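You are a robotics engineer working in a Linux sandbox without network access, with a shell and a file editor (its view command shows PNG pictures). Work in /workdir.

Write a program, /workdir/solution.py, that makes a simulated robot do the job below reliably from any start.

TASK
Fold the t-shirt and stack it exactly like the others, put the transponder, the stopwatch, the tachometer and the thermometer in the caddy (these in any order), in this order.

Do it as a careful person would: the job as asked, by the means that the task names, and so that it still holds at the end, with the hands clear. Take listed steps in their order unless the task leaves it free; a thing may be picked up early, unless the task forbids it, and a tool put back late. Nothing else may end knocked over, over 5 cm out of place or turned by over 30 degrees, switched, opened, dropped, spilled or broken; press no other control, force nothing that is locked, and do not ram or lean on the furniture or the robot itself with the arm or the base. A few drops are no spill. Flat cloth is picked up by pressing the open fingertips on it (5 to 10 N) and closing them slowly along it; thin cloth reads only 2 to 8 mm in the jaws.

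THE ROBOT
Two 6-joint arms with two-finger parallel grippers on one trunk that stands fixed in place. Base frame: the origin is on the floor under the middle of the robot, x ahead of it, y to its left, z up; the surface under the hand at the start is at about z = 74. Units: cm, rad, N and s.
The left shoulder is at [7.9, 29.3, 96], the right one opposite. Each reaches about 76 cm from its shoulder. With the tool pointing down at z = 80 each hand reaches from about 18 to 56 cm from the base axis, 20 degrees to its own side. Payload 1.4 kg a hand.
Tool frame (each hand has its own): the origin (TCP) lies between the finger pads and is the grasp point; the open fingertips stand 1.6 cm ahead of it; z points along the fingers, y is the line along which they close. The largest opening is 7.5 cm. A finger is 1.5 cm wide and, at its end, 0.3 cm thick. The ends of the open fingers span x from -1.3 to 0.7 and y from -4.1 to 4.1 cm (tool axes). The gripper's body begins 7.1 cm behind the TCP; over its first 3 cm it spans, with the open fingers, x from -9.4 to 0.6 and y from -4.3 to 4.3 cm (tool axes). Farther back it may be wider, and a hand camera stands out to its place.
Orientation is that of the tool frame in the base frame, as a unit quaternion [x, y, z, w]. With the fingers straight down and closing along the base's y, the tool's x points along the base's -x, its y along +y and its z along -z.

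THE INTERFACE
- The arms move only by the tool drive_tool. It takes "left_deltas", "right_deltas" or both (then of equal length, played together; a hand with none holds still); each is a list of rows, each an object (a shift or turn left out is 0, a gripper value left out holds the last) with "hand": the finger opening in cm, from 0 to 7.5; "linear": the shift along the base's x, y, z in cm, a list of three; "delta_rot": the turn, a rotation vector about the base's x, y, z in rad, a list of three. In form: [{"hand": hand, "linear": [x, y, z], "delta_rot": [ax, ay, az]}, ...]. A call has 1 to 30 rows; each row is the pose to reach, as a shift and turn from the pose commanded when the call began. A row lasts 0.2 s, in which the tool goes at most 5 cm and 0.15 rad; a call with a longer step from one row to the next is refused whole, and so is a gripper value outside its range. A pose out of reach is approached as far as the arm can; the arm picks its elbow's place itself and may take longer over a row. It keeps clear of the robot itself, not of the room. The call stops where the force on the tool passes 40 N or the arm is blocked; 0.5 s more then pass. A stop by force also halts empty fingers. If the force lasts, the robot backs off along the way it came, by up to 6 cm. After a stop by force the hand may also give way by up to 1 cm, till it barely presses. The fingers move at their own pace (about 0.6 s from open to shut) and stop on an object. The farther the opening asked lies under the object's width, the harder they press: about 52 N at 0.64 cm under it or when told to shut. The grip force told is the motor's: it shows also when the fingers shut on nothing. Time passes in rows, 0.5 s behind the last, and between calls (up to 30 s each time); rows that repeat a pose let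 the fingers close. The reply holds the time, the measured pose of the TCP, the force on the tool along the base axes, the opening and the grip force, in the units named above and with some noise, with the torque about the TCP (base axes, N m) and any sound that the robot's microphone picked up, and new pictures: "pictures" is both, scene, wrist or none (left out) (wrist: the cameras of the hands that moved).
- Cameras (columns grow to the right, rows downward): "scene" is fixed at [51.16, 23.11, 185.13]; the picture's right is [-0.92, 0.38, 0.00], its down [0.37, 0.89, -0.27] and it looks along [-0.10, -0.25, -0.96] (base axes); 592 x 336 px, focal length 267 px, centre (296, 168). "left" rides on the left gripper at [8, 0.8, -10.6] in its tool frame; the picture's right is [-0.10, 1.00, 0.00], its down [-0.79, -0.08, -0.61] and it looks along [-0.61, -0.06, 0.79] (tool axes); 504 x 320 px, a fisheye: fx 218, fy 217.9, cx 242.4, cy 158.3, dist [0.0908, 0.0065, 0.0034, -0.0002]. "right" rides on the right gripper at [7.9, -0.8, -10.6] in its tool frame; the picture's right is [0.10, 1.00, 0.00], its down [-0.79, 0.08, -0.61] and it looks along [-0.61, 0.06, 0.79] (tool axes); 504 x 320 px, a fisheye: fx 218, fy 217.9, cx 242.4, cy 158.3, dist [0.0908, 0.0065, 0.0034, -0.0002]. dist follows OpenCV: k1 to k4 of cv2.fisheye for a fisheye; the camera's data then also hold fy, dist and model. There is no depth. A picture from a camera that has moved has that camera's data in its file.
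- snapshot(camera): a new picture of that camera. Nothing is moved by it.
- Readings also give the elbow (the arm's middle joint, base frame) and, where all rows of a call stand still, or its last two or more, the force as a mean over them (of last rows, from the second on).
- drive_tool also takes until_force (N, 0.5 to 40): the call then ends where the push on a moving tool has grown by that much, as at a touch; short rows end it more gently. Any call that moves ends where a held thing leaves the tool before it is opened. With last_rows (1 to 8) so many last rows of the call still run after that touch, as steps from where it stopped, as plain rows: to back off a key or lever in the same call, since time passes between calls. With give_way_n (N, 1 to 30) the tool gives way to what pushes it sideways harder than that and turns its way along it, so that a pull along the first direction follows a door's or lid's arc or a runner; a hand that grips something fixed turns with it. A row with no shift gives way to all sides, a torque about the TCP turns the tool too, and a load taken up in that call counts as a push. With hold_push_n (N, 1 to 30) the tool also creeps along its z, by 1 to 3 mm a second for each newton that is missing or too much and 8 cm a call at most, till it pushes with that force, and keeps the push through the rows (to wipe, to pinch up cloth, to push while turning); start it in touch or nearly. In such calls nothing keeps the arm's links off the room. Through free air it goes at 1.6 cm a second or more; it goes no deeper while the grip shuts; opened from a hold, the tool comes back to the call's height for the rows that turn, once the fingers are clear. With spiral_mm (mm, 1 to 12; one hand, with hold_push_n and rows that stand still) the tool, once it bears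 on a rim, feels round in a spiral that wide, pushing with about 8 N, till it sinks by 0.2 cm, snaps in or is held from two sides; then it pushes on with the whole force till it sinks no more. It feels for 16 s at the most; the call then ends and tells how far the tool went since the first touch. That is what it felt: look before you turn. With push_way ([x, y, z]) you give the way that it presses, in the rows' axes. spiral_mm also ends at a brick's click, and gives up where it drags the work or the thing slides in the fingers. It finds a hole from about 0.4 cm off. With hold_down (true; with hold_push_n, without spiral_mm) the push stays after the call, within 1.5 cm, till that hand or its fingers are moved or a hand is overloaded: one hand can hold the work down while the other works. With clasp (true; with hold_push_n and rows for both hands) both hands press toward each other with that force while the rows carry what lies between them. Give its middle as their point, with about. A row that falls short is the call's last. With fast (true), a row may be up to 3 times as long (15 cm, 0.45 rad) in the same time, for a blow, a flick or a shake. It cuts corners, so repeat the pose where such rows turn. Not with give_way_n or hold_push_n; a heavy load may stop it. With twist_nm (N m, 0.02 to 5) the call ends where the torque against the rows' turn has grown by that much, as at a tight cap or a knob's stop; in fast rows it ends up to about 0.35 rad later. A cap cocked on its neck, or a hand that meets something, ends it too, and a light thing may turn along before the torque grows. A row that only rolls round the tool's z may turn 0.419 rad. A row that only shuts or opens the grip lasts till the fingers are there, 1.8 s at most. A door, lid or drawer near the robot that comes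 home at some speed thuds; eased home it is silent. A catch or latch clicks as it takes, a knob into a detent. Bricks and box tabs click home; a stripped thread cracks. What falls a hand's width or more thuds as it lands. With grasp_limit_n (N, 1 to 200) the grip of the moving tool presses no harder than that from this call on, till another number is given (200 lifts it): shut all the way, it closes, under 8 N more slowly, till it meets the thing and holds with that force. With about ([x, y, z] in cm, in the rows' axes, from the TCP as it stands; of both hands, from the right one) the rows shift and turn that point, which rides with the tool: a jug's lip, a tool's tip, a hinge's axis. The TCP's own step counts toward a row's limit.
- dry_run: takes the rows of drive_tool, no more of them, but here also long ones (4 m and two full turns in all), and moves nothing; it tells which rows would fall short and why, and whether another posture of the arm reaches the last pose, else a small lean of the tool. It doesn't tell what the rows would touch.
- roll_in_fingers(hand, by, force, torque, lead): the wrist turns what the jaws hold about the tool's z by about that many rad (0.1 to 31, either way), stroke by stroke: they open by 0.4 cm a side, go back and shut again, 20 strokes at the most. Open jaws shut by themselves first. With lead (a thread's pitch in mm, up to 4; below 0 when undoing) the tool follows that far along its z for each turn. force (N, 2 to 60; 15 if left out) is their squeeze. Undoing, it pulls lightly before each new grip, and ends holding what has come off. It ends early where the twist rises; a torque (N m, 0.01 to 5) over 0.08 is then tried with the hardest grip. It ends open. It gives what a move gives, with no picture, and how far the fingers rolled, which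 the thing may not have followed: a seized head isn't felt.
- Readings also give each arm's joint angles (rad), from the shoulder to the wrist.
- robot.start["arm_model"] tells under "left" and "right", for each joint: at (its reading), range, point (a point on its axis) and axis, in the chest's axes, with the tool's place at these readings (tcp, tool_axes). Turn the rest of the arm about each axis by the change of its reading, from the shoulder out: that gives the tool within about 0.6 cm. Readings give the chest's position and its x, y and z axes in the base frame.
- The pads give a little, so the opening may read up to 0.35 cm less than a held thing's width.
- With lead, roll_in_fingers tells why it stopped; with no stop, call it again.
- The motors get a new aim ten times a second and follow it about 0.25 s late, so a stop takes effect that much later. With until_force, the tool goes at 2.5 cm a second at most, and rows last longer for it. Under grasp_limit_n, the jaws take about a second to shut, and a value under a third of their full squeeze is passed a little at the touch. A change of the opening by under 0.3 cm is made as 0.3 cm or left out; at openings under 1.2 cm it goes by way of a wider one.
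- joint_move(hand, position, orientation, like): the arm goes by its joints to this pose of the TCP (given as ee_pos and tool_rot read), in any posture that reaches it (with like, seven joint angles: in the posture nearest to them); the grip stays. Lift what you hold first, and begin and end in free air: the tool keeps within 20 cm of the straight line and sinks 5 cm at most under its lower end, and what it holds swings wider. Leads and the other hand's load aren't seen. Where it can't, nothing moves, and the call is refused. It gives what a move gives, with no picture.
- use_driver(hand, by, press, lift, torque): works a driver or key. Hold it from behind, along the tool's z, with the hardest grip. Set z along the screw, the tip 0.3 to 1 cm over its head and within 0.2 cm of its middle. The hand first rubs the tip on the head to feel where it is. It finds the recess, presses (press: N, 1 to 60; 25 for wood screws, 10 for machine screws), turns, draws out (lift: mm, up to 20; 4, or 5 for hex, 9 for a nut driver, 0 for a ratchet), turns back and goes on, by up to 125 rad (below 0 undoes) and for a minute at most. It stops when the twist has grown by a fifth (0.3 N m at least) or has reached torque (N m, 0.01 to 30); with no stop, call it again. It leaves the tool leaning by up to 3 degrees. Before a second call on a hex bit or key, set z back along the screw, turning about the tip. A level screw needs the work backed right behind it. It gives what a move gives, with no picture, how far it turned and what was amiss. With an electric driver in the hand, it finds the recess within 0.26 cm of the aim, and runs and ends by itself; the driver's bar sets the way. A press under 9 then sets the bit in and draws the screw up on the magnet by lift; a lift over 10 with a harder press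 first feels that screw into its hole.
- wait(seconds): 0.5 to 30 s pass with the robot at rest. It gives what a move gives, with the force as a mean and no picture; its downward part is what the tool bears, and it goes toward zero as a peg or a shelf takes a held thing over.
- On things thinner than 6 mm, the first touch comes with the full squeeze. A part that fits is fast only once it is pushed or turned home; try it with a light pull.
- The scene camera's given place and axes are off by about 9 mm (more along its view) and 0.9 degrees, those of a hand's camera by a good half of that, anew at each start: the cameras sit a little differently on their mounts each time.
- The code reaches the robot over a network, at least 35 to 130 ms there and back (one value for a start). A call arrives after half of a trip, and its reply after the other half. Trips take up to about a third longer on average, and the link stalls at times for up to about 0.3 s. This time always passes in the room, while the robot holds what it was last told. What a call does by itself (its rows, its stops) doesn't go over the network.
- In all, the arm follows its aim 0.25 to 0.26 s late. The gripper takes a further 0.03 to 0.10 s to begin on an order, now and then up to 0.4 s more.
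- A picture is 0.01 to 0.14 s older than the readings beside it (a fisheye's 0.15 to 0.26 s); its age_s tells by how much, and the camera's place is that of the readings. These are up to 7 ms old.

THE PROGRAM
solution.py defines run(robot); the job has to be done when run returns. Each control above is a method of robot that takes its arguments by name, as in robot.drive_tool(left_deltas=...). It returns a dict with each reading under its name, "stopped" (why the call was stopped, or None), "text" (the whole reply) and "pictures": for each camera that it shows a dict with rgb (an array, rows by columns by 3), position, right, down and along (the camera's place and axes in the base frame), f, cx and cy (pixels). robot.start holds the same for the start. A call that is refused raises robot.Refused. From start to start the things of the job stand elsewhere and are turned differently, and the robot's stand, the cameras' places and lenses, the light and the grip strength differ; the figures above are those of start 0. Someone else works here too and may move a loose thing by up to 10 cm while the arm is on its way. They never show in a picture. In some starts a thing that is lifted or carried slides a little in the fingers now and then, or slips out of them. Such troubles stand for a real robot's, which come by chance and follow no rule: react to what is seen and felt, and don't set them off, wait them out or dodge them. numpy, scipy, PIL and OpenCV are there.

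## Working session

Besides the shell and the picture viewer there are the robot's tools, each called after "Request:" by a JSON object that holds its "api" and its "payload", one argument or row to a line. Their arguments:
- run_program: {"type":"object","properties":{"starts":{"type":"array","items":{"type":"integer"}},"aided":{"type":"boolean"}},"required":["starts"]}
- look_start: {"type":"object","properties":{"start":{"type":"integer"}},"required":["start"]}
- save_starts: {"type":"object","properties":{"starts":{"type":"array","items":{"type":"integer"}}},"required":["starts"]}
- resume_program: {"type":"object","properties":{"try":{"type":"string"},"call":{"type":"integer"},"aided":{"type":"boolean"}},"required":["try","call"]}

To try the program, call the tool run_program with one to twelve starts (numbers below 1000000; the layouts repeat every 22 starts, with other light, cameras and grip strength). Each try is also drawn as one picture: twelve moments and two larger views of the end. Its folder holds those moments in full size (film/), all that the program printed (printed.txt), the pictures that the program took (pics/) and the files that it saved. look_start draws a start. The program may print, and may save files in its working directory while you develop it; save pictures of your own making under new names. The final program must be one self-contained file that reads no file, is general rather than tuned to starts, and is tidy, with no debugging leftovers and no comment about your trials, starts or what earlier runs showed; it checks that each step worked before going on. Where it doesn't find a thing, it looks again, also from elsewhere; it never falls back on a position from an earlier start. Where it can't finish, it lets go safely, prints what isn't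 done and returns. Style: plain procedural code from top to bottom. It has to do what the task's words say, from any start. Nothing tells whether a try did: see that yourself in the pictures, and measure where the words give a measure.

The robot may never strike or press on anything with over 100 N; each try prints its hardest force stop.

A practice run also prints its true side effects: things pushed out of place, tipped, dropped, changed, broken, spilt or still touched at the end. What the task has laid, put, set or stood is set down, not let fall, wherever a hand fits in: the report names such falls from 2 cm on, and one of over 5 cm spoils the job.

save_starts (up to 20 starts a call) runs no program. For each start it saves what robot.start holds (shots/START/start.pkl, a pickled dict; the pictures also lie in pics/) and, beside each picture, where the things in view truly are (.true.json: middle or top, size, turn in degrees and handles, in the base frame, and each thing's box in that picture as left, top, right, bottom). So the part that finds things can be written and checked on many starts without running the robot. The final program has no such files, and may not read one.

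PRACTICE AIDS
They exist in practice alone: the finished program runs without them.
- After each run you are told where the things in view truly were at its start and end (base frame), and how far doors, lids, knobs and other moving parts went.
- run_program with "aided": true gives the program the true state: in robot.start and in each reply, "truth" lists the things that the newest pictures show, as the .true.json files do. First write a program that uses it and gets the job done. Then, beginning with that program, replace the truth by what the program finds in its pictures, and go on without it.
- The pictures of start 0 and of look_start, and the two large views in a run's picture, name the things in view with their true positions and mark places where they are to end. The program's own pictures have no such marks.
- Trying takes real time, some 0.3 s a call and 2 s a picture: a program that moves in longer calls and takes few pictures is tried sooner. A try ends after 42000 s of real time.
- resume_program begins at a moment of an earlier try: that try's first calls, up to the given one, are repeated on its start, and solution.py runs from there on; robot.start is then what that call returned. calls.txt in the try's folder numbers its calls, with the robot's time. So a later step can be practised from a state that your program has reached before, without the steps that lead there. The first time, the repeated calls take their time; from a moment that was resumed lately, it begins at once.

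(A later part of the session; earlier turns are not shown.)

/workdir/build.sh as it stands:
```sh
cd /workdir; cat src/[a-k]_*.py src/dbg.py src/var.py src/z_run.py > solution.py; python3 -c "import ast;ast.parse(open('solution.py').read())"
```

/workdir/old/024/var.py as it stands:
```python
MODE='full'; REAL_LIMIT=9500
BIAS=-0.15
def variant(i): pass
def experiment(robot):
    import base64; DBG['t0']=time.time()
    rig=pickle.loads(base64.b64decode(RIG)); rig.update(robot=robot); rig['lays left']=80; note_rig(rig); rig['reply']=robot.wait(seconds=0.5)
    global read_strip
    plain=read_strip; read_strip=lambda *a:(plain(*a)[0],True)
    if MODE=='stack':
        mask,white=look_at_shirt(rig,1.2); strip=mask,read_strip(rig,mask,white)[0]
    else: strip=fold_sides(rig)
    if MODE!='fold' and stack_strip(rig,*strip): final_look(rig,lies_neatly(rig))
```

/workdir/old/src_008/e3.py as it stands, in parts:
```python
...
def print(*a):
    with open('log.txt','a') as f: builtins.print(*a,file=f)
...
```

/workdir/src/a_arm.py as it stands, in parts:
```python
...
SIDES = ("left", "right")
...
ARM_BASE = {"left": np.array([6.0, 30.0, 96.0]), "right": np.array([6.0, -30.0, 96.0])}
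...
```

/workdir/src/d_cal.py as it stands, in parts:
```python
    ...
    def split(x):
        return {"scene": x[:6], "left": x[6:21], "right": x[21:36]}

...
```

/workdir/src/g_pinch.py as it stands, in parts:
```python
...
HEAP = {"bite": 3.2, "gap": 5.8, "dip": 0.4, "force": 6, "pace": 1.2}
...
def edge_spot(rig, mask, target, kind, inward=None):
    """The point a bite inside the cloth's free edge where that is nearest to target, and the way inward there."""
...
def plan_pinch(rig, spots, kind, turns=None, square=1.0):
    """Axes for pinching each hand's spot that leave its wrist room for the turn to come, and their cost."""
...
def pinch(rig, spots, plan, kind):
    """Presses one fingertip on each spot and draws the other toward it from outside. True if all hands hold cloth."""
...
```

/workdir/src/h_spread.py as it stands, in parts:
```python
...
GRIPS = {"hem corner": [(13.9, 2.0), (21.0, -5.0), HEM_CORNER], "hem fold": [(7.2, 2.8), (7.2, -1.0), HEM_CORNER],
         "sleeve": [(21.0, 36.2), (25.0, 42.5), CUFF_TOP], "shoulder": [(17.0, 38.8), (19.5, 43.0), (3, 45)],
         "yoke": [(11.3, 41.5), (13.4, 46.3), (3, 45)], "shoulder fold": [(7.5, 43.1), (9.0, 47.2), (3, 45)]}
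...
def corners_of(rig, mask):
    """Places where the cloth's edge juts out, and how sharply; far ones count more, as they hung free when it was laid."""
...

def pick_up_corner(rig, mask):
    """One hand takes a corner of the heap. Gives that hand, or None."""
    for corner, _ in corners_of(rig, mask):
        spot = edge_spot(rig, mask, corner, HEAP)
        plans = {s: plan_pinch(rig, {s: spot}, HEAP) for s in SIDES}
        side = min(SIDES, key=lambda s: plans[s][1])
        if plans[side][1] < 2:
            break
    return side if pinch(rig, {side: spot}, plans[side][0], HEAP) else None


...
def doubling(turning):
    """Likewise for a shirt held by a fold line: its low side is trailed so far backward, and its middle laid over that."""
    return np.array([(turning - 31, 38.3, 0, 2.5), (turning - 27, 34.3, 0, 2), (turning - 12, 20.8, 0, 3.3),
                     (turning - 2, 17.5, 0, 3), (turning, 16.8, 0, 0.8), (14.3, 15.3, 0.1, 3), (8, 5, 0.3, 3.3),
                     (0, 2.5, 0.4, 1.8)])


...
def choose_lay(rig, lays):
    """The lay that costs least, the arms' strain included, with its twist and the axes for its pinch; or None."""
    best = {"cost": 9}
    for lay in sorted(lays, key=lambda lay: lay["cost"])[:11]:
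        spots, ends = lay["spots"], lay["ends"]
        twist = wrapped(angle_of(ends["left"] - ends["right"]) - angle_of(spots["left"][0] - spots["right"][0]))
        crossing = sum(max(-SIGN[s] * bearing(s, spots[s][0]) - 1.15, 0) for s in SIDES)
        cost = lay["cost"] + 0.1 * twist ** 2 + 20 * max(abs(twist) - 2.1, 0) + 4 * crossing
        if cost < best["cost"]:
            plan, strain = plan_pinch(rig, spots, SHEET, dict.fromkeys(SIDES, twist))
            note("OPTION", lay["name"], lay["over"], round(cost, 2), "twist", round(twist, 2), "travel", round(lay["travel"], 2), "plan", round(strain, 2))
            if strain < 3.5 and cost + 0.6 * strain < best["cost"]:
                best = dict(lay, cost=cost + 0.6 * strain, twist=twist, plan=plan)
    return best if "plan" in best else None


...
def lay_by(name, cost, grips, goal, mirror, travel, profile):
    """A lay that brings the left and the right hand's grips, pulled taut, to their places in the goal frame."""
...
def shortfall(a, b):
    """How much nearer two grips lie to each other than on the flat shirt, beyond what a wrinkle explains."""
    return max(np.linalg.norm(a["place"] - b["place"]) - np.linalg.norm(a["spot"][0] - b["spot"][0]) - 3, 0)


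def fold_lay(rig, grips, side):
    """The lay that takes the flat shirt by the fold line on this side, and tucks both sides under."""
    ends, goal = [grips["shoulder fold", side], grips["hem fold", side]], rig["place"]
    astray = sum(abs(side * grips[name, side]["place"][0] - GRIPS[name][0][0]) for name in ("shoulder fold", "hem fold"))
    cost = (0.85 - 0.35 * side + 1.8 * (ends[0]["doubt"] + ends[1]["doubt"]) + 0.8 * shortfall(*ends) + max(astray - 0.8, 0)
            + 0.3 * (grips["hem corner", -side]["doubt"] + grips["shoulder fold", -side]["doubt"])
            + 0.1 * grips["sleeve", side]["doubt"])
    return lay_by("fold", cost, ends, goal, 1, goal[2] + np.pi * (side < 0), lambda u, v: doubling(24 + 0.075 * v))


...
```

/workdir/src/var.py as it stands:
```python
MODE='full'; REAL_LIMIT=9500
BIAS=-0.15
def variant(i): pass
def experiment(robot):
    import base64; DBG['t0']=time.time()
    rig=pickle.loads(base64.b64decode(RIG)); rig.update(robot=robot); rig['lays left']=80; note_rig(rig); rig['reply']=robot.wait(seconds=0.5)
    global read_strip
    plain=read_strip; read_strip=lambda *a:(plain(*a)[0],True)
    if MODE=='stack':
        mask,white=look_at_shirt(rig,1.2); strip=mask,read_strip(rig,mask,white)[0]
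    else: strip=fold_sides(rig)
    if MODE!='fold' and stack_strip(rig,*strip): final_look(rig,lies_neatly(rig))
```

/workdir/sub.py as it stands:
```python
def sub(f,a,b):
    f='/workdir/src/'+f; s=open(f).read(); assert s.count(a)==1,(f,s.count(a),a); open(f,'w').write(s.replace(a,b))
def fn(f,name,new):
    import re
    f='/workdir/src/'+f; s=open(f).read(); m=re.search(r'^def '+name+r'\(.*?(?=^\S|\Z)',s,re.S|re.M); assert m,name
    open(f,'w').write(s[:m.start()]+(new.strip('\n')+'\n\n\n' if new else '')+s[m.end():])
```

```bash
cd /workdir && grep -H "JUTS\|^PRINT\|^END" runs/024_start*/log.txt runs/023_start*/log.txt | cut -c6-260; cat src/d_cal.py | head -70
```

```text
024_start45/log.txt:JUTS [0.9 2.4 0.6]
024_start45/log.txt:PRINT [0.5 0.1] 62
024_start45/log.txt:END False A[ 38.4 -35.2  79.2] B[ 37.9 -48.3  78.6] C[ 34.7 -40.7  78.6] D[ 32.2 -37.1  78.7] N[ 40.3 -40.   78.6] top 83.2 open 0.29 [[40.0, -29.8, 80.2], [19.1, -28.8, 79.6], [18.7, -48.3, 80.3], [36.8, -51.7, 79.5]] [([28.9, -39.5, 
024_start46/log.txt:JUTS [2.5 0.5 0.6]
024_start46/log.txt:PRINT [ 0.6 -0.6] 67
024_start46/log.txt:END False A[ 38.6 -33.1  79.1] B[ 36.8 -45.7  78.3] C[ 36.4 -38.3  79. ] D[ 36.  -33.6  80.3] N[ 42.  -36.   78.1] top 83.2 open 0.3 [[40.7, -25.9, 79.5], [20.1, -26.8, 80.4], [18.6, -46.6, 81.3], [37.7, -48.1, 79.2]] [([29.7, -37.6, 7
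024_start47/log.txt:JUTS [1.6 2.2 0.2]
024_start47/log.txt:PRINT [-0.1  1.3] 64
024_start47/log.txt:END False A[ 40.  -28.4  78.4] B[ 36.2 -40.4  78.3] C[ 39.4 -37.1  78.2] D[ 32.9 -27.2  79.1] N[ 40.2 -29.9  78.5] top 82.5 open 0.3 [[39.5, -45.1, 77.6], [39.3, -21.0, 77.9], [19.3, -20.5, 79.8], [19.6, -41.2, 81.0]] [([30.1, -32.8, 7
024_start48/log.txt:JUTS [1.6 0.4 0.1]
024_start48/log.txt:PRINT [-0.9 -0.8] 60
024_start48/log.txt:END True A[ 35.3 -40.1  79.8] B[ 32.7 -40.8  79.2] C[ 35.6 -43.8  78.2] D[ 32.2 -41.   80.5] N[ 41.5 -39.7  78.3] top 83.3 open 0.26 [[40.6, -49.3, 79.4], [37.6, -31.8, 80.4], [17.9, -32.7, 80.1], [17.8, -50.6, 78.6]] [([30.1, -42.8, 7
024_start49/log.txt:JUTS [0.1 1.9 0.1]
024_start49/log.txt:PRINT [ 1.5 -1.7] 68
024_start49/log.txt:END True A[ 45.  -22.9  78.3] B[ 48.  -42.1  77.3] C[ 40.5 -34.2  79. ] D[ 41.7 -31.5  80.1] N[ 49.4 -37.7  78.3] top 83.5 open 0.29 [[48.3, -24.0, 78.7], [27.5, -21.2, 79.5], [26.9, -42.4, 79.9], [48.8, -44.0, 77.1]] [([37.8, -32.0, 7
024_start52/log.txt:JUTS [0.2 2.1 2. ]
024_start52/log.txt:PRINT [ 3.6 -2.4] 69
024_start52/log.txt:END False A[ 39.9 -36.2  78.7] B[ 36.6 -53.6  78. ] C[ 36.8 -41.7  78.8] D[ 34.  -43.9  78.6] N[ 41.6 -42.3  77.2] top 82.7 open 0.28 [[42.4, -52.8, 77.5], [40.1, -32.5, 79.2], [20.0, -34.7, 80.0], [19.6, -52.2, 79.0]] [([29.0, -42.2, 
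024_start52/log.txt:JUTS [0.8 2.2 1.4]
024_start52/log.txt:PRINT [ 2.1 -2. ] 87
024_start52/log.txt:END True A[ 40.8 -35.9  78.7] B[ 36.3 -48.4  78.6] C[ 35.4 -42.8  79.9] D[ 34.8 -43.6  78.7] N[ 41.5 -42.3  77.6] top 83.4 open 0.28 [[40.4, -52.2, 78.7], [40.2, -30.8, 78.7], [19.9, -34.5, 81.0], [19.6, -53.5, 79.3]] [([29.0, -42.2, 7
024_start53/log.txt:JUTS [0.8 1.5 0.3]
024_start53/log.txt:PRINT [ 2.3 -2.3] 81
024_start53/log.txt:END True A[ 38.4 -23.7  80. ] B[ 35.  -41.4  78.3] C[ 36.5 -34.9  78.7] D[ 33.8 -25.   79.7] N[ 42.9 -32.4  78.2] top 82.8 open 0.3 [[43.6, -26.0, 80.0], [21.4, -21.1, 80.0], [19.9, -43.4, 78.9], [40.8, -43.6, 78.6]] [([31.1, -33.0, 77
024_start54/log.txt:JUTS [0.3 2.5 0.4]
024_start54/log.txt:PRINT [ 1.1 -3.2] 88
024_start54/log.txt:END False A[ 38.6 -14.8  78.3] B[ 32.8 -26.7  78.4] C[ 33.3 -21.8  78.6] D[ 30.3 -20.1  80. ] N[ 41.3 -21.4  78.3] top 84.0 open 0.3 [[39.9, -10.9, 79.6], [19.3, -11.7, 81.0], [18.6, -31.3, 79.0], [37.8, -33.0, 77.1]] [([30.6, -21.0, 7
024_start55/log.txt:JUTS [ 1.1  2.6 -0.4]
024_start55/log.txt:PRINT [ 0.  -2.6] 68
024_start55/log.txt:END False A[ 36.3 -30.1  79.2] B[ 35.7 -50.8  75.8] C[ 32.9 -41.7  78.6] D[ 32.5 -33.3  79. ] N[ 39.9 -38.5  78.7] top 83.2 open 0.29 [[39.2, -30.4, 81.3], [20.2, -27.8, 80.7], [18.4, -48.9, 80.1], [37.5, -51.7, 79.1]] [([29.7, -39.5, 
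024_start56/log.txt:JUTS [3.8 0.3 2.4]
024_start56/log.txt:PRINT [ 2.2 -1.5] 65
024_start56/log.txt:END False A[ 35.4 -29.1  78.3] B[ 34.  -31.8  79.3] C[ 37.  -32.   78.3] D[ 33.4 -22.9  76.6] N[ 44.3 -31.6  75.5] top 82.9 open 0.32 [[42.3, -42.1, 78.3], [38.4, -19.5, 78.4], [19.4, -24.1, 79.7], [21.3, -43.8, 80.8]] [([30.1, -33.9, 
024_start56/log.txt:JUTS [2.  1.5 1.6]
024_start56/log.txt:PRINT [3.7 0.5] 63
024_start56/log.txt:END False A[ 35.  -26.8  79.2] B[ 33.4 -43.3  78.4] C[ 35.6 -33.   78.2] D[ 32.  -28.2  79.4] N[ 42.8 -29.7  76.5] top 83.3 open 0.32 [[41.9, -42.2, 78.3], [42.7, -23.5, 78.1], [18.6, -24.2, 80.0], [20.0, -45.5, 78.3]] [([30.1, -33.9, 
023_start33/log.txt:JUTS [3.  1.6 1.4]
023_start33/log.txt:PRINT [ 2.9 -1.1] 79
023_start33/log.txt:END False A[ 38.5 -34.5  78.3] B[ 37.1 -47.6  78.5] C[ 35.  -40.8  78.7] D[ 34.8 -31.   78.4] N[ 42.  -37.4  77.6] top 82.4 open 0.31 [[40.6, -49.1, 78.2], [40.9, -29.2, 78.9], [19.9, -27.7, 79.4], [20.3, -48.9, 79.7]] [([29.7, -39.5, 
023_start33/log.txt:JUTS [0.2 1.5 0.9]
023_start33/log.txt:PRINT [0.8 0.2] 68
023_start33/log.txt:END True A[ 42.  -32.8  78.4] B[ 38.7 -46.7  79.2] C[ 36.1 -38.7  79.2] D[ 30.5 -40.1  78.7] N[ 42.1 -36.9  79.5] top 83.0 open 0.28 [[40.7, -29.9, 81.2], [20.1, -28.4, 79.8], [19.1, -48.4, 78.8], [37.3, -51.3, 77.4]] [([29.7, -39.5, 7
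023_start34/log.txt:JUTS [1.2 1.3 1.6]
023_start34/log.txt:PRINT [ 2.2 -1.5] 68
023_start34/log.txt:END True A[ 37.2 -25.4  78.6] B[ 35.6 -41.8  78.3] C[ 35.  -33.7  78.7] D[ 33.7 -29.9  78.7] N[ 42.6 -30.7  77.4] top 82.4 open 0.31 [[40.3, -43.8, 79.2], [42.0, -24.2, 80.6], [18.4, -23.6, 80.0], [20.2, -44.6, 78.6]] [([30.1, -33.9, 7
023_start35/log.txt:JUTS [3.6 0.5 2.2]
023_start35/log.txt:PRINT [ 3.5 -1.6] 59
023_start35/log.txt:END False A[ 34.1 -34.1  79.1] B[ 33.9 -42.2  78.3] C[ 37.2 -36.6  78.5] D[ 34.4 -33.9  80. ] N[ 43.9 -36.2  76.1] top 83.0 open 0.32 [[41.6, -48.4, 79.2], [40.1, -28.7, 78.6], [19.1, -30.1, 80.6], [18.4, -51.0, 79.2]] [([30.0, -40.2, 
023_start35/log.txt:JUTS [1.5 1.6 0.8]
023_start35/log.txt:PRINT [1.5 0. ] 70
023_start35/log.txt:END True A[ 38.8 -34.   78.7] B[ 39.  -49.5  78.8] C[ 35.2 -40.7  78.6] D[ 33.3 -41.   78.6] N[ 41.5 -37.4  78.2] top 83.3 open 0.3 [[39.0, -51.5, 78.8], [40.8, -29.4, 80.1], [18.0, -31.0, 80.0], [20.1, -50.7, 79.4]] [([30.0, -40.2, 77
023_start36/log.txt:JUTS [0.3 1.4 0.2]
023_start36/log.txt:PRINT [ 1.7 -1.2] 73
023_start36/log.txt:END True A[ 37.  -36.2  80.3] B[ 37.1 -53.   78.2] C[ 35.  -44.6  78.9] D[ 33.1 -35.1  79.7] N[ 41.5 -40.9  78.3] top 83.0 open 0.3 [[41.2, -33.2, 80.2], [19.5, -31.8, 80.0], [19.1, -52.4, 79.6], [38.7, -54.3, 78.7]] [([30.1, -42.8, 77
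023_start37/log.txt:JUTS [2.1 0.9 0.8]
023_start37/log.txt:PRINT [ 2.5 -2.2] 75
023_start37/log.txt:END False A[ 39.1 -31.9  79.2] B[ 35.5 -43.2  78.5] C[ 32.8 -37.3  80.1] D[ 33.9 -30.9  80.3] N[ 42.  -37.   78.2] top 83.0 open 0.31 [[40.7, -26.2, 80.3], [19.8, -27.5, 80.1], [19.4, -47.0, 80.3], [40.7, -48.6, 78.7]] [([30.1, -37.8, 
023_start37/log.txt:JUTS [2.1 2.7 2. ]
023_start37/log.txt:PRINT [ 2.4 -0.8] 72
023_start37/log.txt:END False A[ 37.5 -32.5  79.2] B[ 32.6 -47.8  78.2] C[ 35.  -41.7  78.9] D[ 33.7 -33.4  79.2] N[ 43.7 -34.4  76.6] top 82.6 open 0.33 [[40.5, -47.5, 78.4], [41.3, -26.7, 79.7], [19.9, -26.7, 80.5], [19.6, -48.1, 79.9]] [([30.1, -37.8, 
023_start37/log.txt:JUTS [2.7 2.4 0.9]
023_start37/log.txt:PRINT [2.2 0.6] 65
023_start37/log.txt:END False A[ 38.1 -32.3  78.6] B[ 33.5 -45.5  78.5] C[ 33.8 -42.4  79.8] D[ 36.2 -33.9  79.4] N[ 42.3 -37.1  78. ] top 83.2 open 0.33 [[42.1, -26.2, 78.9], [19.6, -25.8, 79.0], [19.9, -49.3, 80.7], [38.9, -48.9, 77.6]] [([30.1, -37.8, 
023_start38/log.txt:JUTS [3.3 0.3 1.9]
023_start38/log.txt:END False A[ 32.2 -25.3  78.3] B[ 32.6 -33.7  79.2] C[ 34.4 -32.7  78.2] D[ 32.6 -25.1  79.1] N[ 41.9 -25.5  77.9] top 83.5 open 0.31 [[40.5, -36.6, 78.8], [37.7, -17.4, 80.5], [17.4, -21.0, 80.5], [18.6, -42.1, 79.4]] [([29.4, -30.2, 
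023_start40/log.txt:JUTS [1.8 1.7 0.2]
023_start40/log.txt:PRINT [-0.4 -0.1] 64
023_start40/log.txt:END True A[ 38.9 -18.7  79.4] B[ 36.5 -34.5  78.3] C[ 36.  -28.4  78.7] D[ 32.5 -25.9  78.7] N[ 39.8 -25.3  78.5] top 83.0 open 0.29 [[37.3, -39.3, 78.2], [39.3, -18.0, 79.4], [17.1, -17.5, 79.9], [18.8, -37.5, 79.5]] [([29.9, -27.5, 7
023_start43/log.txt:JUTS [ 1.8  0.7 -0.6]
023_start43/log.txt:PRINT [-1.4  3. ] 61
023_start43/log.txt:END False A[ 37.7 -32.4  78.4] B[ 39.  -49.2  78.3] C[ 27.3 -40.2  78.8] D[ 33.2 -42.6  79.5] N[ 41.8 -37.7  79.2] top 82.4 open 0.3 [[39.4, -51.0, 77.0], [39.8, -28.6, 79.7], [18.9, -28.8, 80.2], [20.0, -52.0, 78.8]] [([30.7, -40.3, 7
023_start43/log.txt:JUTS [ 1.7  1.2 -0.7]
023_start43/log.txt:PRINT [-0.9  3.4] 67
023_start43/log.txt:END False A[ 40.1 -34.1  78.4] B[ 40.9 -44.9  79.3] C[ 35.1 -49.   78.8] D[ 36.2 -41.   79.1] N[ 40.8 -35.9  79.6] top 82.6 open 0.3 [[37.0, -51.4, 78.5], [39.7, -27.4, 80.9], [19.2, -29.0, 79.6], [20.6, -51.9, 79.5]] [([30.7, -40.3, 7
023_start43/log.txt:JUTS [-0.1  1.2 -0.7]
023_start43/log.txt:PRINT [-0.1 -1.1] 67
023_start43/log.txt:END True A[ 39.4 -35.1  78.8] B[ 40.3 -44.7  78.4] C[ 37.  -41.   78.7] D[ 32.5 -36.9  79.1] N[ 40.2 -39.1  78.5] top 82.4 open 0.28 [[39.4, -51.8, 78.7], [38.8, -29.7, 79.8], [18.4, -30.9, 79.8], [19.7, -50.8, 79.7]] [([30.7, -40.3, 7
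023_start44/log.txt:JUTS [ 0.2  1.1 -0.3]
023_start44/log.txt:PRINT [-0.  -1.6] 68
023_start44/log.txt:END True A[ 33.  -23.1  78.7] B[ 37.6 -41.2  78.4] C[ 31.4 -33.5  79.5] D[ 31.8 -31.   78.7] N[ 38.6 -30.3  78.3] top 83.4 open 0.27 [[36.9, -43.2, 77.8], [37.8, -21.1, 79.5], [16.5, -25.2, 80.3], [20.3, -45.0, 79.6]] [([30.4, -32.9, 7
# ---------------------------------------------------------------- finding things and calibrating the cameras

MARK_HEIGHT = {"transponder": 0.9, "stopwatch": 0.9, "tachometer": 1.0, "thermometer": 0.9, "print": 4.0}
MARK_AREA = {"transponder": (5, 30), "stopwatch": (9, 45), "tachometer": (9, 50), "thermometer": (7, 45),
             "print": (35, 110)}
SHUT_TIP = np.array([0.6, 0.0, 1.6])


def on_table(point):
    return 14 < point[0] < 86 and -58 < point[1] < 70


def find_mark(picture, name, near=None, reach=14.0):
    """The outline, in the base frame, of an instrument or of the pile's print if it shows whole, else None."""
    rgb = balanced(picture)
    if name == "print":
        cloth = colour_mask(rgb, "cloth")
        mask = ndimage.binary_fill_holes(cloth) & ~cloth & (rgb.min(2) > 70)
    else:
        mask = morph(colour_mask(rgb, name), cv2.MORPH_CLOSE, max(150 / (picture["position"][2] - TABLE), 2))
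    hidden = np.zeros(mask.shape, bool)
    if "dist" in picture:
        dark = patches(morph(cv2.blur(rgb, (3, 3)).max(2) < 62, cv2.MORPH_OPEN, 2), 500)
        hidden = morph(sum((patch for patch in dark if patch[-40:].any()), hidden), cv2.MORPH_DILATE, 4)
        hidden[:118] = False
    hidden[:2] = hidden[-2:] = hidden[:, :2] = hidden[:, -2:] = True
    background = np.any([np.ptp(rgb, axis=2) < 10 + 0.2 * rgb.max(2)]
                        + [colour_mask(rgb, other) for other in INSTRUMENTS if other != name], axis=0)
    for patch in patches(mask, 15):
        outline = on_level(picture, pixels_of(patch), TABLE + MARK_HEIGHT[name])[:, :2].astype(np.float32)
        centre, area = hull_centre(outline), cv2.contourArea(cv2.convexHull(outline))
        around = morph(patch, cv2.MORPH_DILATE, 5) & ~morph(patch, cv2.MORPH_DILATE, 3)
        alone = name == "print" or background[around].mean() > 0.7
        if (MARK_AREA[name][0] < area < MARK_AREA[name][1] and on_table(centre) and alone and not hidden[patch].any()
                and (near is None or np.linalg.norm(centre - near[:2]) < reach)):
            return cv2.convexHull(outline)[:, 0]
    return None


def mark_place(name, outline):
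    return np.append(hull_centre(outline), TABLE + MARK_HEIGHT[name])


def shut_tip_pixel(picture):
    """Where the shut fingers end in their own camera's picture."""
    window = cv2.GaussianBlur(balanced(picture).max(2), (0, 0), 1)[105:185, 215:270]
    fingers = patches(window < 0.5 * np.median(window[-8:, 15:40]) + 55)
    pixels = pixels_of(fingers[0]) if fingers else np.array([[27.0, 27.0]])
    return pixels[pixels[:, 1] < pixels[:, 1].min() + 2].mean(0) + [215, 105]


def corrected(picture, fix):
    """The picture with its camera where the calibration puts it."""
    if "side" not in picture:
        return moved_camera(picture, fix)
    (read, read_axes), (position, axes) = picture["tool"], true_tool(picture["side"], picture["joints"], fix)
    camera = axes @ turn(fix[9:12]) @ read_axes.T @ camera_axes(picture)
    return dict(picture, position=position + axes @ ((picture["position"] - read) @ read_axes + fix[6:9]),
                right=camera[:, 0], down=camera[:, 1], along=camera[:, 2])


def calibrate(pictures, marks):
    """Errors of the scene camera's place and of each arm's joints and camera that make all pictures agree."""
    names, sightings = list(marks), []
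    for picture in pictures:
        seen = {name: find_mark(picture, name, marks[name]) for name in names}
        seen = {names.index(name): mark_place(name, outline) for name, outline in seen.items() if outline is not None}
        if seen:
            sightings.append((picture, list(seen), project(picture, list(seen.values()))))
    own = {s: [picture for picture in pictures if picture.get("side") == s] for s in SIDES}
```

```bash
cd /workdir && export OMP_NUM_THREADS=1 && sh build.sh && python q16.py 024 && cat view9.py view6.py | head -70
```

```text
# view9.py run start: strip, hanging, landed and final views
from view6 import *
ims=[]
for a in sys.argv[1:]:
  run,st=a.split(':'); rig,S=states(run,int(st)); L=load(f'runs/{run}_start{st}'); P=np.array(rig['boxes']['pile'])
  for i,r in enumerate(L):
    if not r['pictures']: continue
    c,p=list(r['pictures'].items())[0]; w=r['who']
    if c=='scene' and (i+1<len(L) and 'stack_strip/pinch' in L[i+1]['who'] or 'neatly' in w):
        if 'neatly' in w:
            im,to=canvas(rig,S[r['n']]['pic'],8,80.5,P[1],P[0]-18.75,P[0]+18.75,29.5); cv2.polylines(im,[np.array([to(q) for q in placed(P,CORNERS*[12.2,10.75])])],True,(0,255,0))
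        else: im,to=canvas(rig,S[r['n']]['pic'],8,75,None,25,62.5,29.5)
        t=S[r['n']]['truth']
        if t:
            for k,q in zip('ABCDN',t['own_corners']+[t['neck']]): cv2.putText(im,k,to(q),0,0.45,(255,255,0))
    elif c!='scene' and ('strip/peek' in w or 'neatly' in w): im=p['rgb'][:,:,::-1]
    else: continue
    im=cv2.resize(im,(472,300)); cv2.putText(im,f"{run}:{st}#{r['n']}{c[0]}",(3,15),0,0.5,(0,255,255)); ims.append(im)
sheet(ims,4)
# view6.py run cols scale start:n,n ... calibrated plan views with the pinches that followed
from replay import *
import re,os
ns=program(); globals().update({k:v for k,v in ns.items() if not k.startswith('__')})
def states(run,st):
    f=f'v/st_{run}_{st}.pkl'
    if not os.path.exists(f):
        L=load(f'runs/{run}_start{st}'); last=[r for r in L if 'rig' in r]
        rig=dict(last[-1]['rig']) if last else surveyed(ns,L)[0]; rig.pop('robot',0); rig.pop('reply',0)
        pickle.dump((rig,{r['n']:dict(pic=corrected(r['pictures']['scene'],rig['fixes']['scene']),truth=shirt(r),who=r['who']) for r in L if 'scene' in r['pictures']}),open(f,'wb'))
    return pickle.load(open(f,'rb'))
def canvas(rig,pic,k,z=74.5,mid=None,x0=14,x1=76,w=31):
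    mid=rig['middle'] if mid is None else mid
    X,Y=np.meshgrid(np.arange(x1,x0,-1/k),mid+np.arange(w,-w,-1/k),indexing='ij')
    im=np.clip(sample(balanced(pic),project(pic,np.dstack([X,Y,X*0+z])))[...,::-1]*1.3,0,255).astype(np.uint8).copy()
    return im,lambda p:(int((mid+w-p[1])*k),int((x1-p[0])*k))
def sheet(ims,c):
    ims=ims+[0*ims[0]]*(-len(ims)%c); cv2.imwrite('v/s.png',np.vstack([np.hstack(ims[i:i+c]) for i in range(0,len(ims),c)]))
if __name__=='__main__':
  run=sys.argv[1]; ims=[]
  for a in sys.argv[4:]:
    st,b=a.split(':'); rig,S=states(run,int(st)); txt=open(f'runs/{run}_start{st}/log.txt').read()
    for n in (map(int,b.split(',')) if b else [n for n in S if 'look_at_shirt' in S[n]['who']][1:]):
        im,to=canvas(rig,S[n]['pic'],float(sys.argv[3])); t=S[n]['truth']
        if t:
            for c,p in zip('ABCDN',t['own_corners']+[t['neck']]): cv2.circle(im,to(p),2,(255,255,0),-1); cv2.putText(im,c,to(p),0,0.45,(255,255,0))
        m=re.search(r'^PINCH.*',txt[txt.index(f'#{n} '):],re.M)
        for p in re.findall(r'array\(\[ *([-\d.]+) *, *([-\d.]+) *\]\), ([-\d.]+)',m.group(0)) if m else []:
            p=np.array(p,float); cv2.circle(im,to(p),3,(0,255,0),-1); cv2.line(im,to(p),to(p-4.8*level(p[2])),(0,255,0))
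        cv2.putText(im,f"{st}#{n}",(3,15),0,0.5,(0,0,0)); ims.append(im)
  sheet(ims,int(sys.argv[2]))
```

View /workdir/v/s.png

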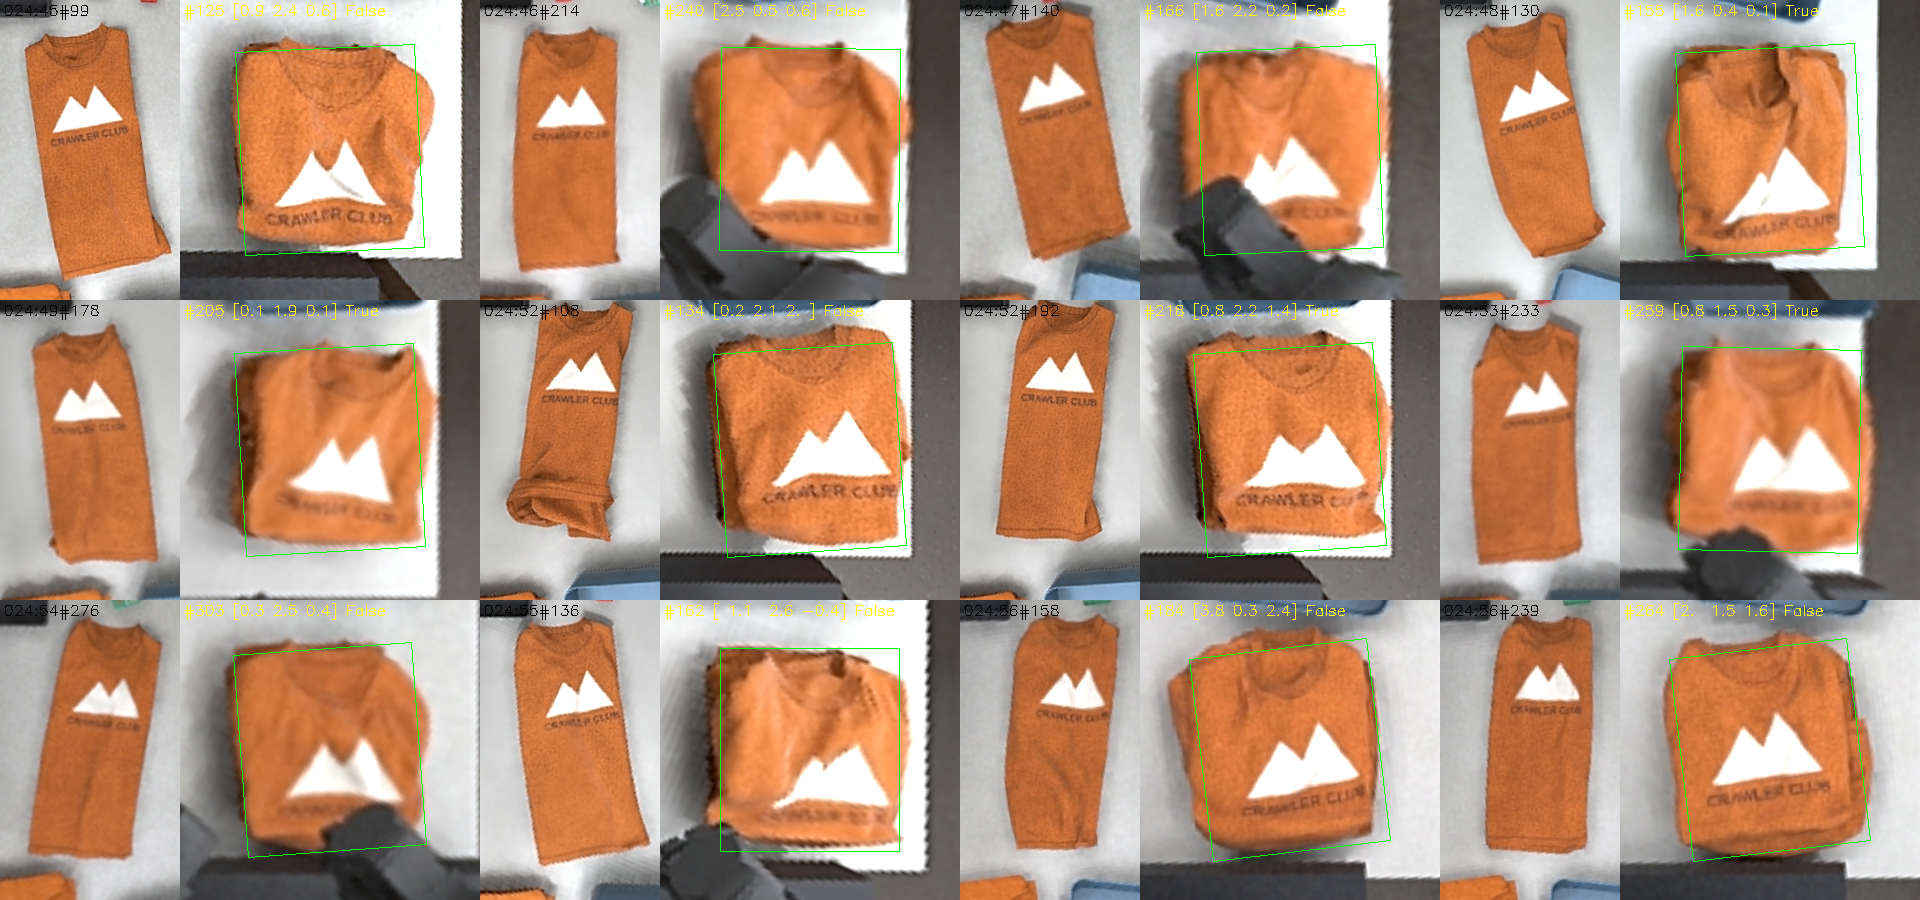

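```bash
cd /workdir && cat > ed1.py <<'EOF'
from sub import *
H='h_spread.py'
fn(H,'pick_up_corner','''
def pick_up_corner(rig, mask, passed_over):
    """One hand takes a corner of the heap, but none of so many best ones. Gives that hand, or None."""
    for corner, _ in corners_of(rig, mask)[passed_over:]:
        spot = edge_spot(rig, mask, corner, HEAP)
        plans = {s: plan_pinch(rig, {s: spot}, HEAP) for s in SIDES}
        side = min(SIDES, key=lambda s: plans[s][1])
        if plans[side][1] < 2:
            break
    return side if pinch(rig, {side: spot}, plans[side][0], HEAP) else None
''')
sub(H,'''    return np.array([(turning - 31, 38.3, 0, 2.5), (turning - 27, 34.3, 0, 2), (turning - 12, 20.8, 0, 3.3),
                     (turning - 2, 17.5, 0, 3), (turning, 16.8, 0, 0.8), (14.3, 15.3, 0.1, 3), (8, 5, 0.3, 3.3),
                     (0, 2.5, 0.4, 1.8)])''','''    return np.array([(turning - 31, 38.3, 0, 2.5), (turning - 27, 34.3, 0, 2), (turning - 12, 20.3, 0, 3.3),
                     (turning - 2, 16.5, 0, 3), (turning, 15.8, 0, 0.8), (13.5, 14.4, 0.1, 3), (7.5, 4.8, 0.3, 3.3),
                     (0, 2.5, 0.4, 1.8)])''')
sub(H,'''        cost = lay["cost"] + 0.1 * twist ** 2 + 20 * max(abs(twist) - 2.1, 0) + 4 * crossing
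''','''        stretch = sum(max(np.linalg.norm(spots[s][0] - ARM_BASE[s]) - 65, 0) for s in SIDES)
        cost = lay["cost"] + 0.1 * twist ** 2 + 20 * max(abs(twist) - 2.1, 0) + 4 * crossing + 0.5 * min(stretch, 4)
''')
fn(H,'fold_lay','''
def fold_lay(rig, grips):
    """The lay that takes the flat shirt by its far fold line, and tucks both sides under."""
    ends, goal = [grips["shoulder fold", 1], grips["hem fold", 1]], rig["place"]
    astray = sum(abs(grips[name, 1]["place"][0] - GRIPS[name][0][0]) for name in ("shoulder fold", "hem fold"))
    cost = (0.5 + 1.2 * (ends[0]["doubt"] + ends[1]["doubt"]) + 0.8 * shortfall(*ends) + max(astray - 0.8, 0)
            + 0.3 * (grips["hem corner", -1]["doubt"] + grips["shoulder fold", -1]["doubt"])
            + 0.1 * grips["sleeve", 1]["doubt"])
    return lay_by("fold", cost, ends, goal, 1, goal[2], lambda u, v: doubling(23 + 0.075 * v))
''')
EOF
cat q15.py q19.py | head -60; cat n5.py
```

```text
# where the shirt lies after side lays, in the goal frame
from view6 import *
import glob
R={}
for run in sys.argv[1:]:
  for d in sorted(glob.glob(f'runs/{run}_start*'),key=lambda d:int(d.split('start')[1])):
    st=int(d.split('start')[1]); txt=open(d+'/log.txt').read(); pl=np.array(eval(re.search(r'PLACE (\[.*\])',txt).group(1)))
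    parts=re.split(r'(?=^#\d+ t=None real=\d+ \S*look_at_shirt)',txt,flags=re.M)[1:]
    for a,b in zip(parts,parts[1:]):
        m=re.search(r'^RELAY (\w+) .* (\w+)$',a,re.M)
        if not m or m.group(1)!='side' or 'LANDED' not in a: continue
        rig,S=states(run,st); t=S[int(b.split()[0][1:])]['truth']; P=seen_from(pl,t['own_corners']+[t['neck']])
        hem=P[:2][np.argsort(P[:2,0])]; sl=P[2:4][np.argsort(P[2:4,0])]
        print(st,b.split()[0],m.group(2),'near hem',hem[0],'far hem',hem[1],'neck',P[4],'sleeves',sl[0],sl[1]); R.setdefault(m.group(2),[]).append(np.vstack([hem,P[4],sl]))
for k,v in R.items(): print(k,len(v),np.median(v,0).tolist())
import re,glob,numpy as np,sys
R=[]
for f in glob.glob('runs/02[34]_start*/log.txt'):
    t=open(f).read()
    for a in re.split(r'(?=^#\d+ t=None real=\d+ \S*look_at_shirt)',t,flags=re.M)[1:]:
        if 'RELAY' not in a or 'PINCH' not in a: continue
        P=np.array(re.findall(r'array\(\[ *([-\d.]+) *, *([-\d.]+) *\]\)',re.search(r'^PINCH.*',a,re.M).group(0)),float)
        R.append((np.linalg.norm(P-[[6,30],[6,-30]],axis=1).max(),'LANDED' in a))
R=np.array(R)
for lo in (0,56,58,60,62,64,66,68,70): m=(R[:,0]>=lo)&(R[:,0]<(56 if lo==0 else lo+2)); print(lo,m.sum(),R[m,1].sum())
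# decisions of the policy on logged looks
from view6 import *
D=[o for o in pickle.load(open('v/ds2.pkl','rb')) if re.match(sys.argv[1],o['tag'])]
ims=[]; places={}; import time; T=[]; ns['note_match']=lambda *a:None
if '-v' in sys.argv: ns['note']=print
for o in D:
    rig=dict(o['rig']); rig['failed grips']=[]; rig['boxes']={k:v for k,v in rig['boxes'].items() if k not in SLOTS}; rig['aim']={s:parked(rig,s) for s in SIDES}
    key,n=o['tag'].split('#'); rig['place']=places[key]=places[key] if key in places else best_place(rig); t0=time.time()
    run,st=key.split('.'); txt=open(f'runs/0{run}_start{st}/log.txt').read(); i=txt.index(f'#{n} '); last=re.findall(r'^(?:RELAY (\w+)|LENGTH)',txt[:i],re.M)[-1:] or ['']
    if 'STRIP' in txt[i:txt.index('\n#',i) if '\n#' in txt[i:] else None] and '-s' not in sys.argv: continue
    angle={'side':rig['place'][2],'fold':rig['place'][2],'top':np.pi/2,'hem':-np.pi/2}.get(last[0])
    if '-v' in sys.argv: print(o['tag'])
    lay=next_lay(rig,o['mask'],o['white'],[(last[0] or 'open',False)],angle)
    im,to=canvas(rig,o['pic'],2.3); T.append(time.time()-t0)
    for c,p in zip('ABCDN',o['truth']['own_corners']+[o['truth']['neck']]): cv2.putText(im,c,to(p),0,0.3,(255,255,0))
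    for s,(p,a) in lay['spots'].items() if lay else []:
        c=(0,255,0) if s=='left' else (255,0,0); cv2.circle(im,to(p),3,c,-1); cv2.line(im,to(p),to(p-4.8*level(a)),c)
    cv2.putText(im,o['tag'],(3,10),0,0.35,(0,0,0)); cv2.putText(im,f"{lay['name']}{'*'*int(lay['over'])} {lay['cost']:.1f}" if lay else 'open',(30,139),0,0.42,(0,0,200)); ims.append(im)
sheet(ims,13); print(np.mean(T),max(T)); os.system(f"cp v/s.png v/{os.environ.get('O','s0')}.png")
```

```bash
cd /workdir && cat > seq.py <<'EOF'
# compact sequence of lays with their costs
import re,glob,sys
for run in sys.argv[1:]:
  for d in sorted(glob.glob(f'runs/{run}_start*'),key=lambda d:int(d.split('start')[1])):
    t=open(d+'/log.txt').read(); out=[]
    for a in re.split(r'(?=^#\d+ t=None real=\d+ \S*look_at_shirt)',t,flags=re.M)[1:]:
        m=re.search(r'^RELAY (\w+) .* (\w+)$',a,re.M); n=a.split()[0]
        if m:
            c=[float(x)+0.6*float(y) for x,y in re.findall(rf'^OPTION {m[1]} {m[2]} ([-\d.]+) .* plan ([\d.]+)',a,re.M)]
            out.append(m[1]+'*'*(m[2]=='True')+f"{min(c):.1f}"+('' if 'LANDED' in a else '!')+(n if m[1]=='fold' else ''))
        elif 'stack_strip' in a: out.append('STACK'+n+(''.join(re.findall(r'^JUTS (.*)',a,re.M)).replace(' ',',')+''.join(x[0] for x in re.findall(r'^END (\w+)',a,re.M)) or '!'))
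        elif 'pick_up' in a: out.append('OPEN'+'!'*('LENGTH' not in a))
    print(d[5:],' '.join(out),'real',re.findall(r'real=(\d+)',t)[-1])
EOF
python seq.py 024 023
```

```text
024_start45 OPEN guess-0.4 side*5.2 side*2.2 fold1.8#89 STACK#99[0.9,2.4,0.6]F top*4.6 side3.8 side*2.2 fold1.9#169 side4.8 side*3.7 side*2.7 fold2.0#200 hem4.8 guess-0.7 side*2.2 side*4.8 top4.5 fold2.3#248 side3.9 real 10001
024_start46 OPEN guess-0.8 side*2.6 side*2.5 side3.9 fold3.4#92 side*3.7 side*2.7 side3.1 fold2.3#123 side*4.3 side*3.1 top5.9 hem*5.5 side5.0! top*6.6 hem*4.2 hem5.2 side5.0 side*2.5 fold0.5#204 STACK#214[2.5,0.5,0.6]F hem*3.6 real 9798
024_start47 OPEN OPEN guess-0.8 top3.8 fold1.6!#109 fold2.7!#116 side3.1 fold1.9#130 STACK#140[1.6,2.2,0.2]F hem*2.4 top*4.7 side4.7 side*2.7 hem3.1 fold2.5#225 side4.5 fold1.6#242 side4.3 real 9907
024_start48 OPEN guess-0.2 top*4.8 hem*2.9 hem4.5 side4.1 side*2.5 fold1.2#120 STACK#130[1.6,0.4,0.1]T real 5792
024_start49 OPEN guess-0.5 hem*3.4 side2.6 side2.9 side3.2 fold2.5#100 hem5.4 guess-0.2 OPEN hem*2.8 side3.2 side5.0 hem4.6 fold2.8#168 STACK#178[0.1,1.9,0.1]T real 8108
024_start50 OPEN guess-0.2 side*2.1 side*4.0 side*2.3 fold1.3#122 side*3.6 side4.6 side4.7 hem4.6 hem4.8 hem5.2 hem5.6 hem5.3 hem5.1 hem5.0 side4.9 side*3.9 hem4.4 hem4.1 hem4.7 side*4.9 side*3.7 side*4.3 real 9649
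024_start51 OPEN OPEN guess-1.3 side3.3 hem3.9 hem4.1 fold4.4#116 side*4.0 guess-0.7 OPEN guess-1.3 OPEN guess-0.9 OPEN OPEN guess-0.9 OPEN real 8860
024_start52 OPEN side2.3 hem4.2 side3.7 fold1.8#98 STACK#108[0.2,2.1,2.,]F guess-0.2 OPEN guess-1.4 side5.4 fold0.6#182 STACK#192[0.8,2.2,1.4]T real 8033
024_start53 OPEN side2.4 fold2.3#80 hem5.4 guess-1.2! OPEN guess-0.7 OPEN guess-1.3 side*2.6 fold1.0#153 side*3.2 side*2.8 top3.6 top4.6 side3.9 fold1.0#199 side*3.7 side*2.7 fold1.5#223 STACK#233[0.8,1.5,0.3]T real 9725
024_start54 OPEN side*1.7 side*2.7 hem2.4 hem3.9 fold1.7#111 side*3.2 side*3.3 fold1.6#135 STACK#145! guess-1.5 side*2.0 fold0.8#171 STACK#181! guess-0.8 OPEN side*1.9 side*3.7 side2.1 fold2.4#235 side3.6 side*2.7 side*2.9 fold0.8#266 STACK#276[0.3,2.5,0.4]F guess-0.1 real 10742
024_start55 OPEN top*5.2 hem*2.3 side4.0 side*2.7 fold2.8#95 side4.2 side*2.6 side*2.7 fold0.6#126 STACK#136[,1.1,,2.6,-0.4]F guess-1.0 hem*3.2! hem*4.4! hem*5.8! side5.4 side*3.0 fold1.0#228 side*3.9 side*2.4 real 9698
024_start56 OPEN side2.2 top3.7 side3.7 fold0.5#112 STACK#122! guess-1.6 side*2.0 fold0.6#148 STACK#158[3.8,0.3,2.4]F side*2.0 side4.0 side*2.1 fold0.8#229 STACK#239[2.,,1.5,1.6]F OPEN real 10684
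023_start33 OPEN side4.6 side*3.4 side*2.8 fold1.8#96 side*2.8 side*2.5 fold0.8#120 STACK#130[3.,,1.6,1.4]F OPEN top*4.1 side3.2 fold0.5#205 STACK#215[0.2,1.5,0.9]T real 5560
023_start34 OPEN top*3.1 guess-0.3 OPEN guess-0.1 top3.7 guess-0.8 top*4.2 guess-0.9 top*4.3 guess-2.0 OPEN side3.9 side*3.5 side*2.3 fold0.9#196 STACK#206[1.2,1.3,1.6]T real 5389
023_start35 OPEN guess0.2 top*3.9 guess-0.7 OPEN side*3.1 guess-0.2 top*4.9 guess0.1 OPEN side*3.4 side3.8 side*3.6! side*4.0! side4.0 fold3.0#190 STACK#200[3.6,0.5,2.2]F guess0.0 OPEN top*3.3 side2.9 fold0.5#273 STACK#283[1.5,1.6,0.8]T real 6945
023_start36 OPEN top*3.4 guess-1.1 top*4.3 guess-1.0 OPEN top*4.0 side3.6 side*2.2 fold0.7#146 STACK#156[0.3,1.4,0.2]T real 4225
023_start37 OPEN top*3.1 side4.1 guess-0.9 fold1.7#85 STACK#95! guess-1.3 OPEN guess-0.6 side2.9 side2.6 side*3.5 side*2.3 fold1.9#162 STACK#172[2.1,0.9,0.8]F guess-1.6 side3.6 top3.3 guess-0.6 top*4.8 guess-1.0 OPEN side*3.9! side*4.0! side4.0 side*3.5 side*2.4 fold1.1#316 STACK#326[2.1,2.7,2.,]F guess-0.3 OPEN guess-1.9 fold2.0#393 STACK#403[2.7,2.4,0.9]F guess-0.4 top*4.7! top7.8 side4.2 real 10029
023_start38 OPEN guess-0.9 top4.6 guess1.1 OPEN guess-0.3 top3.4 guess-0.5 OPEN guess-0.8 OPEN guess-1.0 side*2.4 fold1.9#192 STACK#202[3.3,0.3,1.9]F guess-0.7 top*3.9! top*5.3 guess-1.0 OPEN guess-1.6 top3.5 guess-0.8 OPEN guess-1.1 OPEN guess-1.1 top*3.6 guess-0.4 OPEN guess-0.3 side4.2 side*2.5! side*3.3 fold2.5#400 side3.7 guess-0.2 side*2.5 side4.2 real 9261
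023_start39 OPEN top*3.0 guess-1.1 top*4.2 guess-1.3 OPEN guess0.0 side4.2 top*5.7! top6.5 guess-1.6 top*5.5 guess-1.0 OPEN guess-0.3 top7.0 guess-0.9! OPEN! guess1.1 top*4.3 guess-0.1 OPEN top*3.4 guess0.8! real 5962
023_start40 OPEN top*3.0 guess-1.1 OPEN guess0.7 side*3.1 fold0.6#125 STACK#135[1.8,1.7,0.2]T real 3709
023_start41 OPEN side4.2 side*3.4 side*2.3! side*3.6 fold3.0#100 side*3.7 guess-0.8 top3.6 guess0.4 OPEN guess-0.4 side4.2 side*2.5 fold2.2#175 side*2.8 side3.5 side4.0 top4.2 guess-0.6! OPEN top*5.4 top6.6! top7.8 real 6209
023_start42 OPEN top*2.9 guess-1.3 top*4.2 guess-1.4 OPEN guess-1.3 top*3.4 guess-0.9 OPEN side*3.1 side*2.8 top3.2 guess-0.6 OPEN OPEN guess-1.0 side2.7 fold0.8#213 side*2.5 guess-0.9 OPEN top*4.4 guess-0.6 real 6270
023_start43 OPEN guess-0.6 top5.8 fold1.6#95 side*2.7 side*2.3 side3.1 fold4.0#126 STACK#136[,1.8,,0.7,-0.6]F guess-0.5 OPEN side4.2 side*2.6 top3.1 guess0.8 top5.0 guess-0.8 OPEN side*4.2 side*3.0 side*4.0 side*2.4 fold2.3#295 STACK#305[,1.7,,1.2,-0.7]F guess-0.6 side4.5 side*2.6 side*2.8 fold0.5#383 STACK#393[-0.1,,1.2,-0.7]T real 9035
023_start44 OPEN guess0.4 side*2.3 fold1.3#103 STACK#113[,0.2,,1.1,-0.3]T real 3012
```

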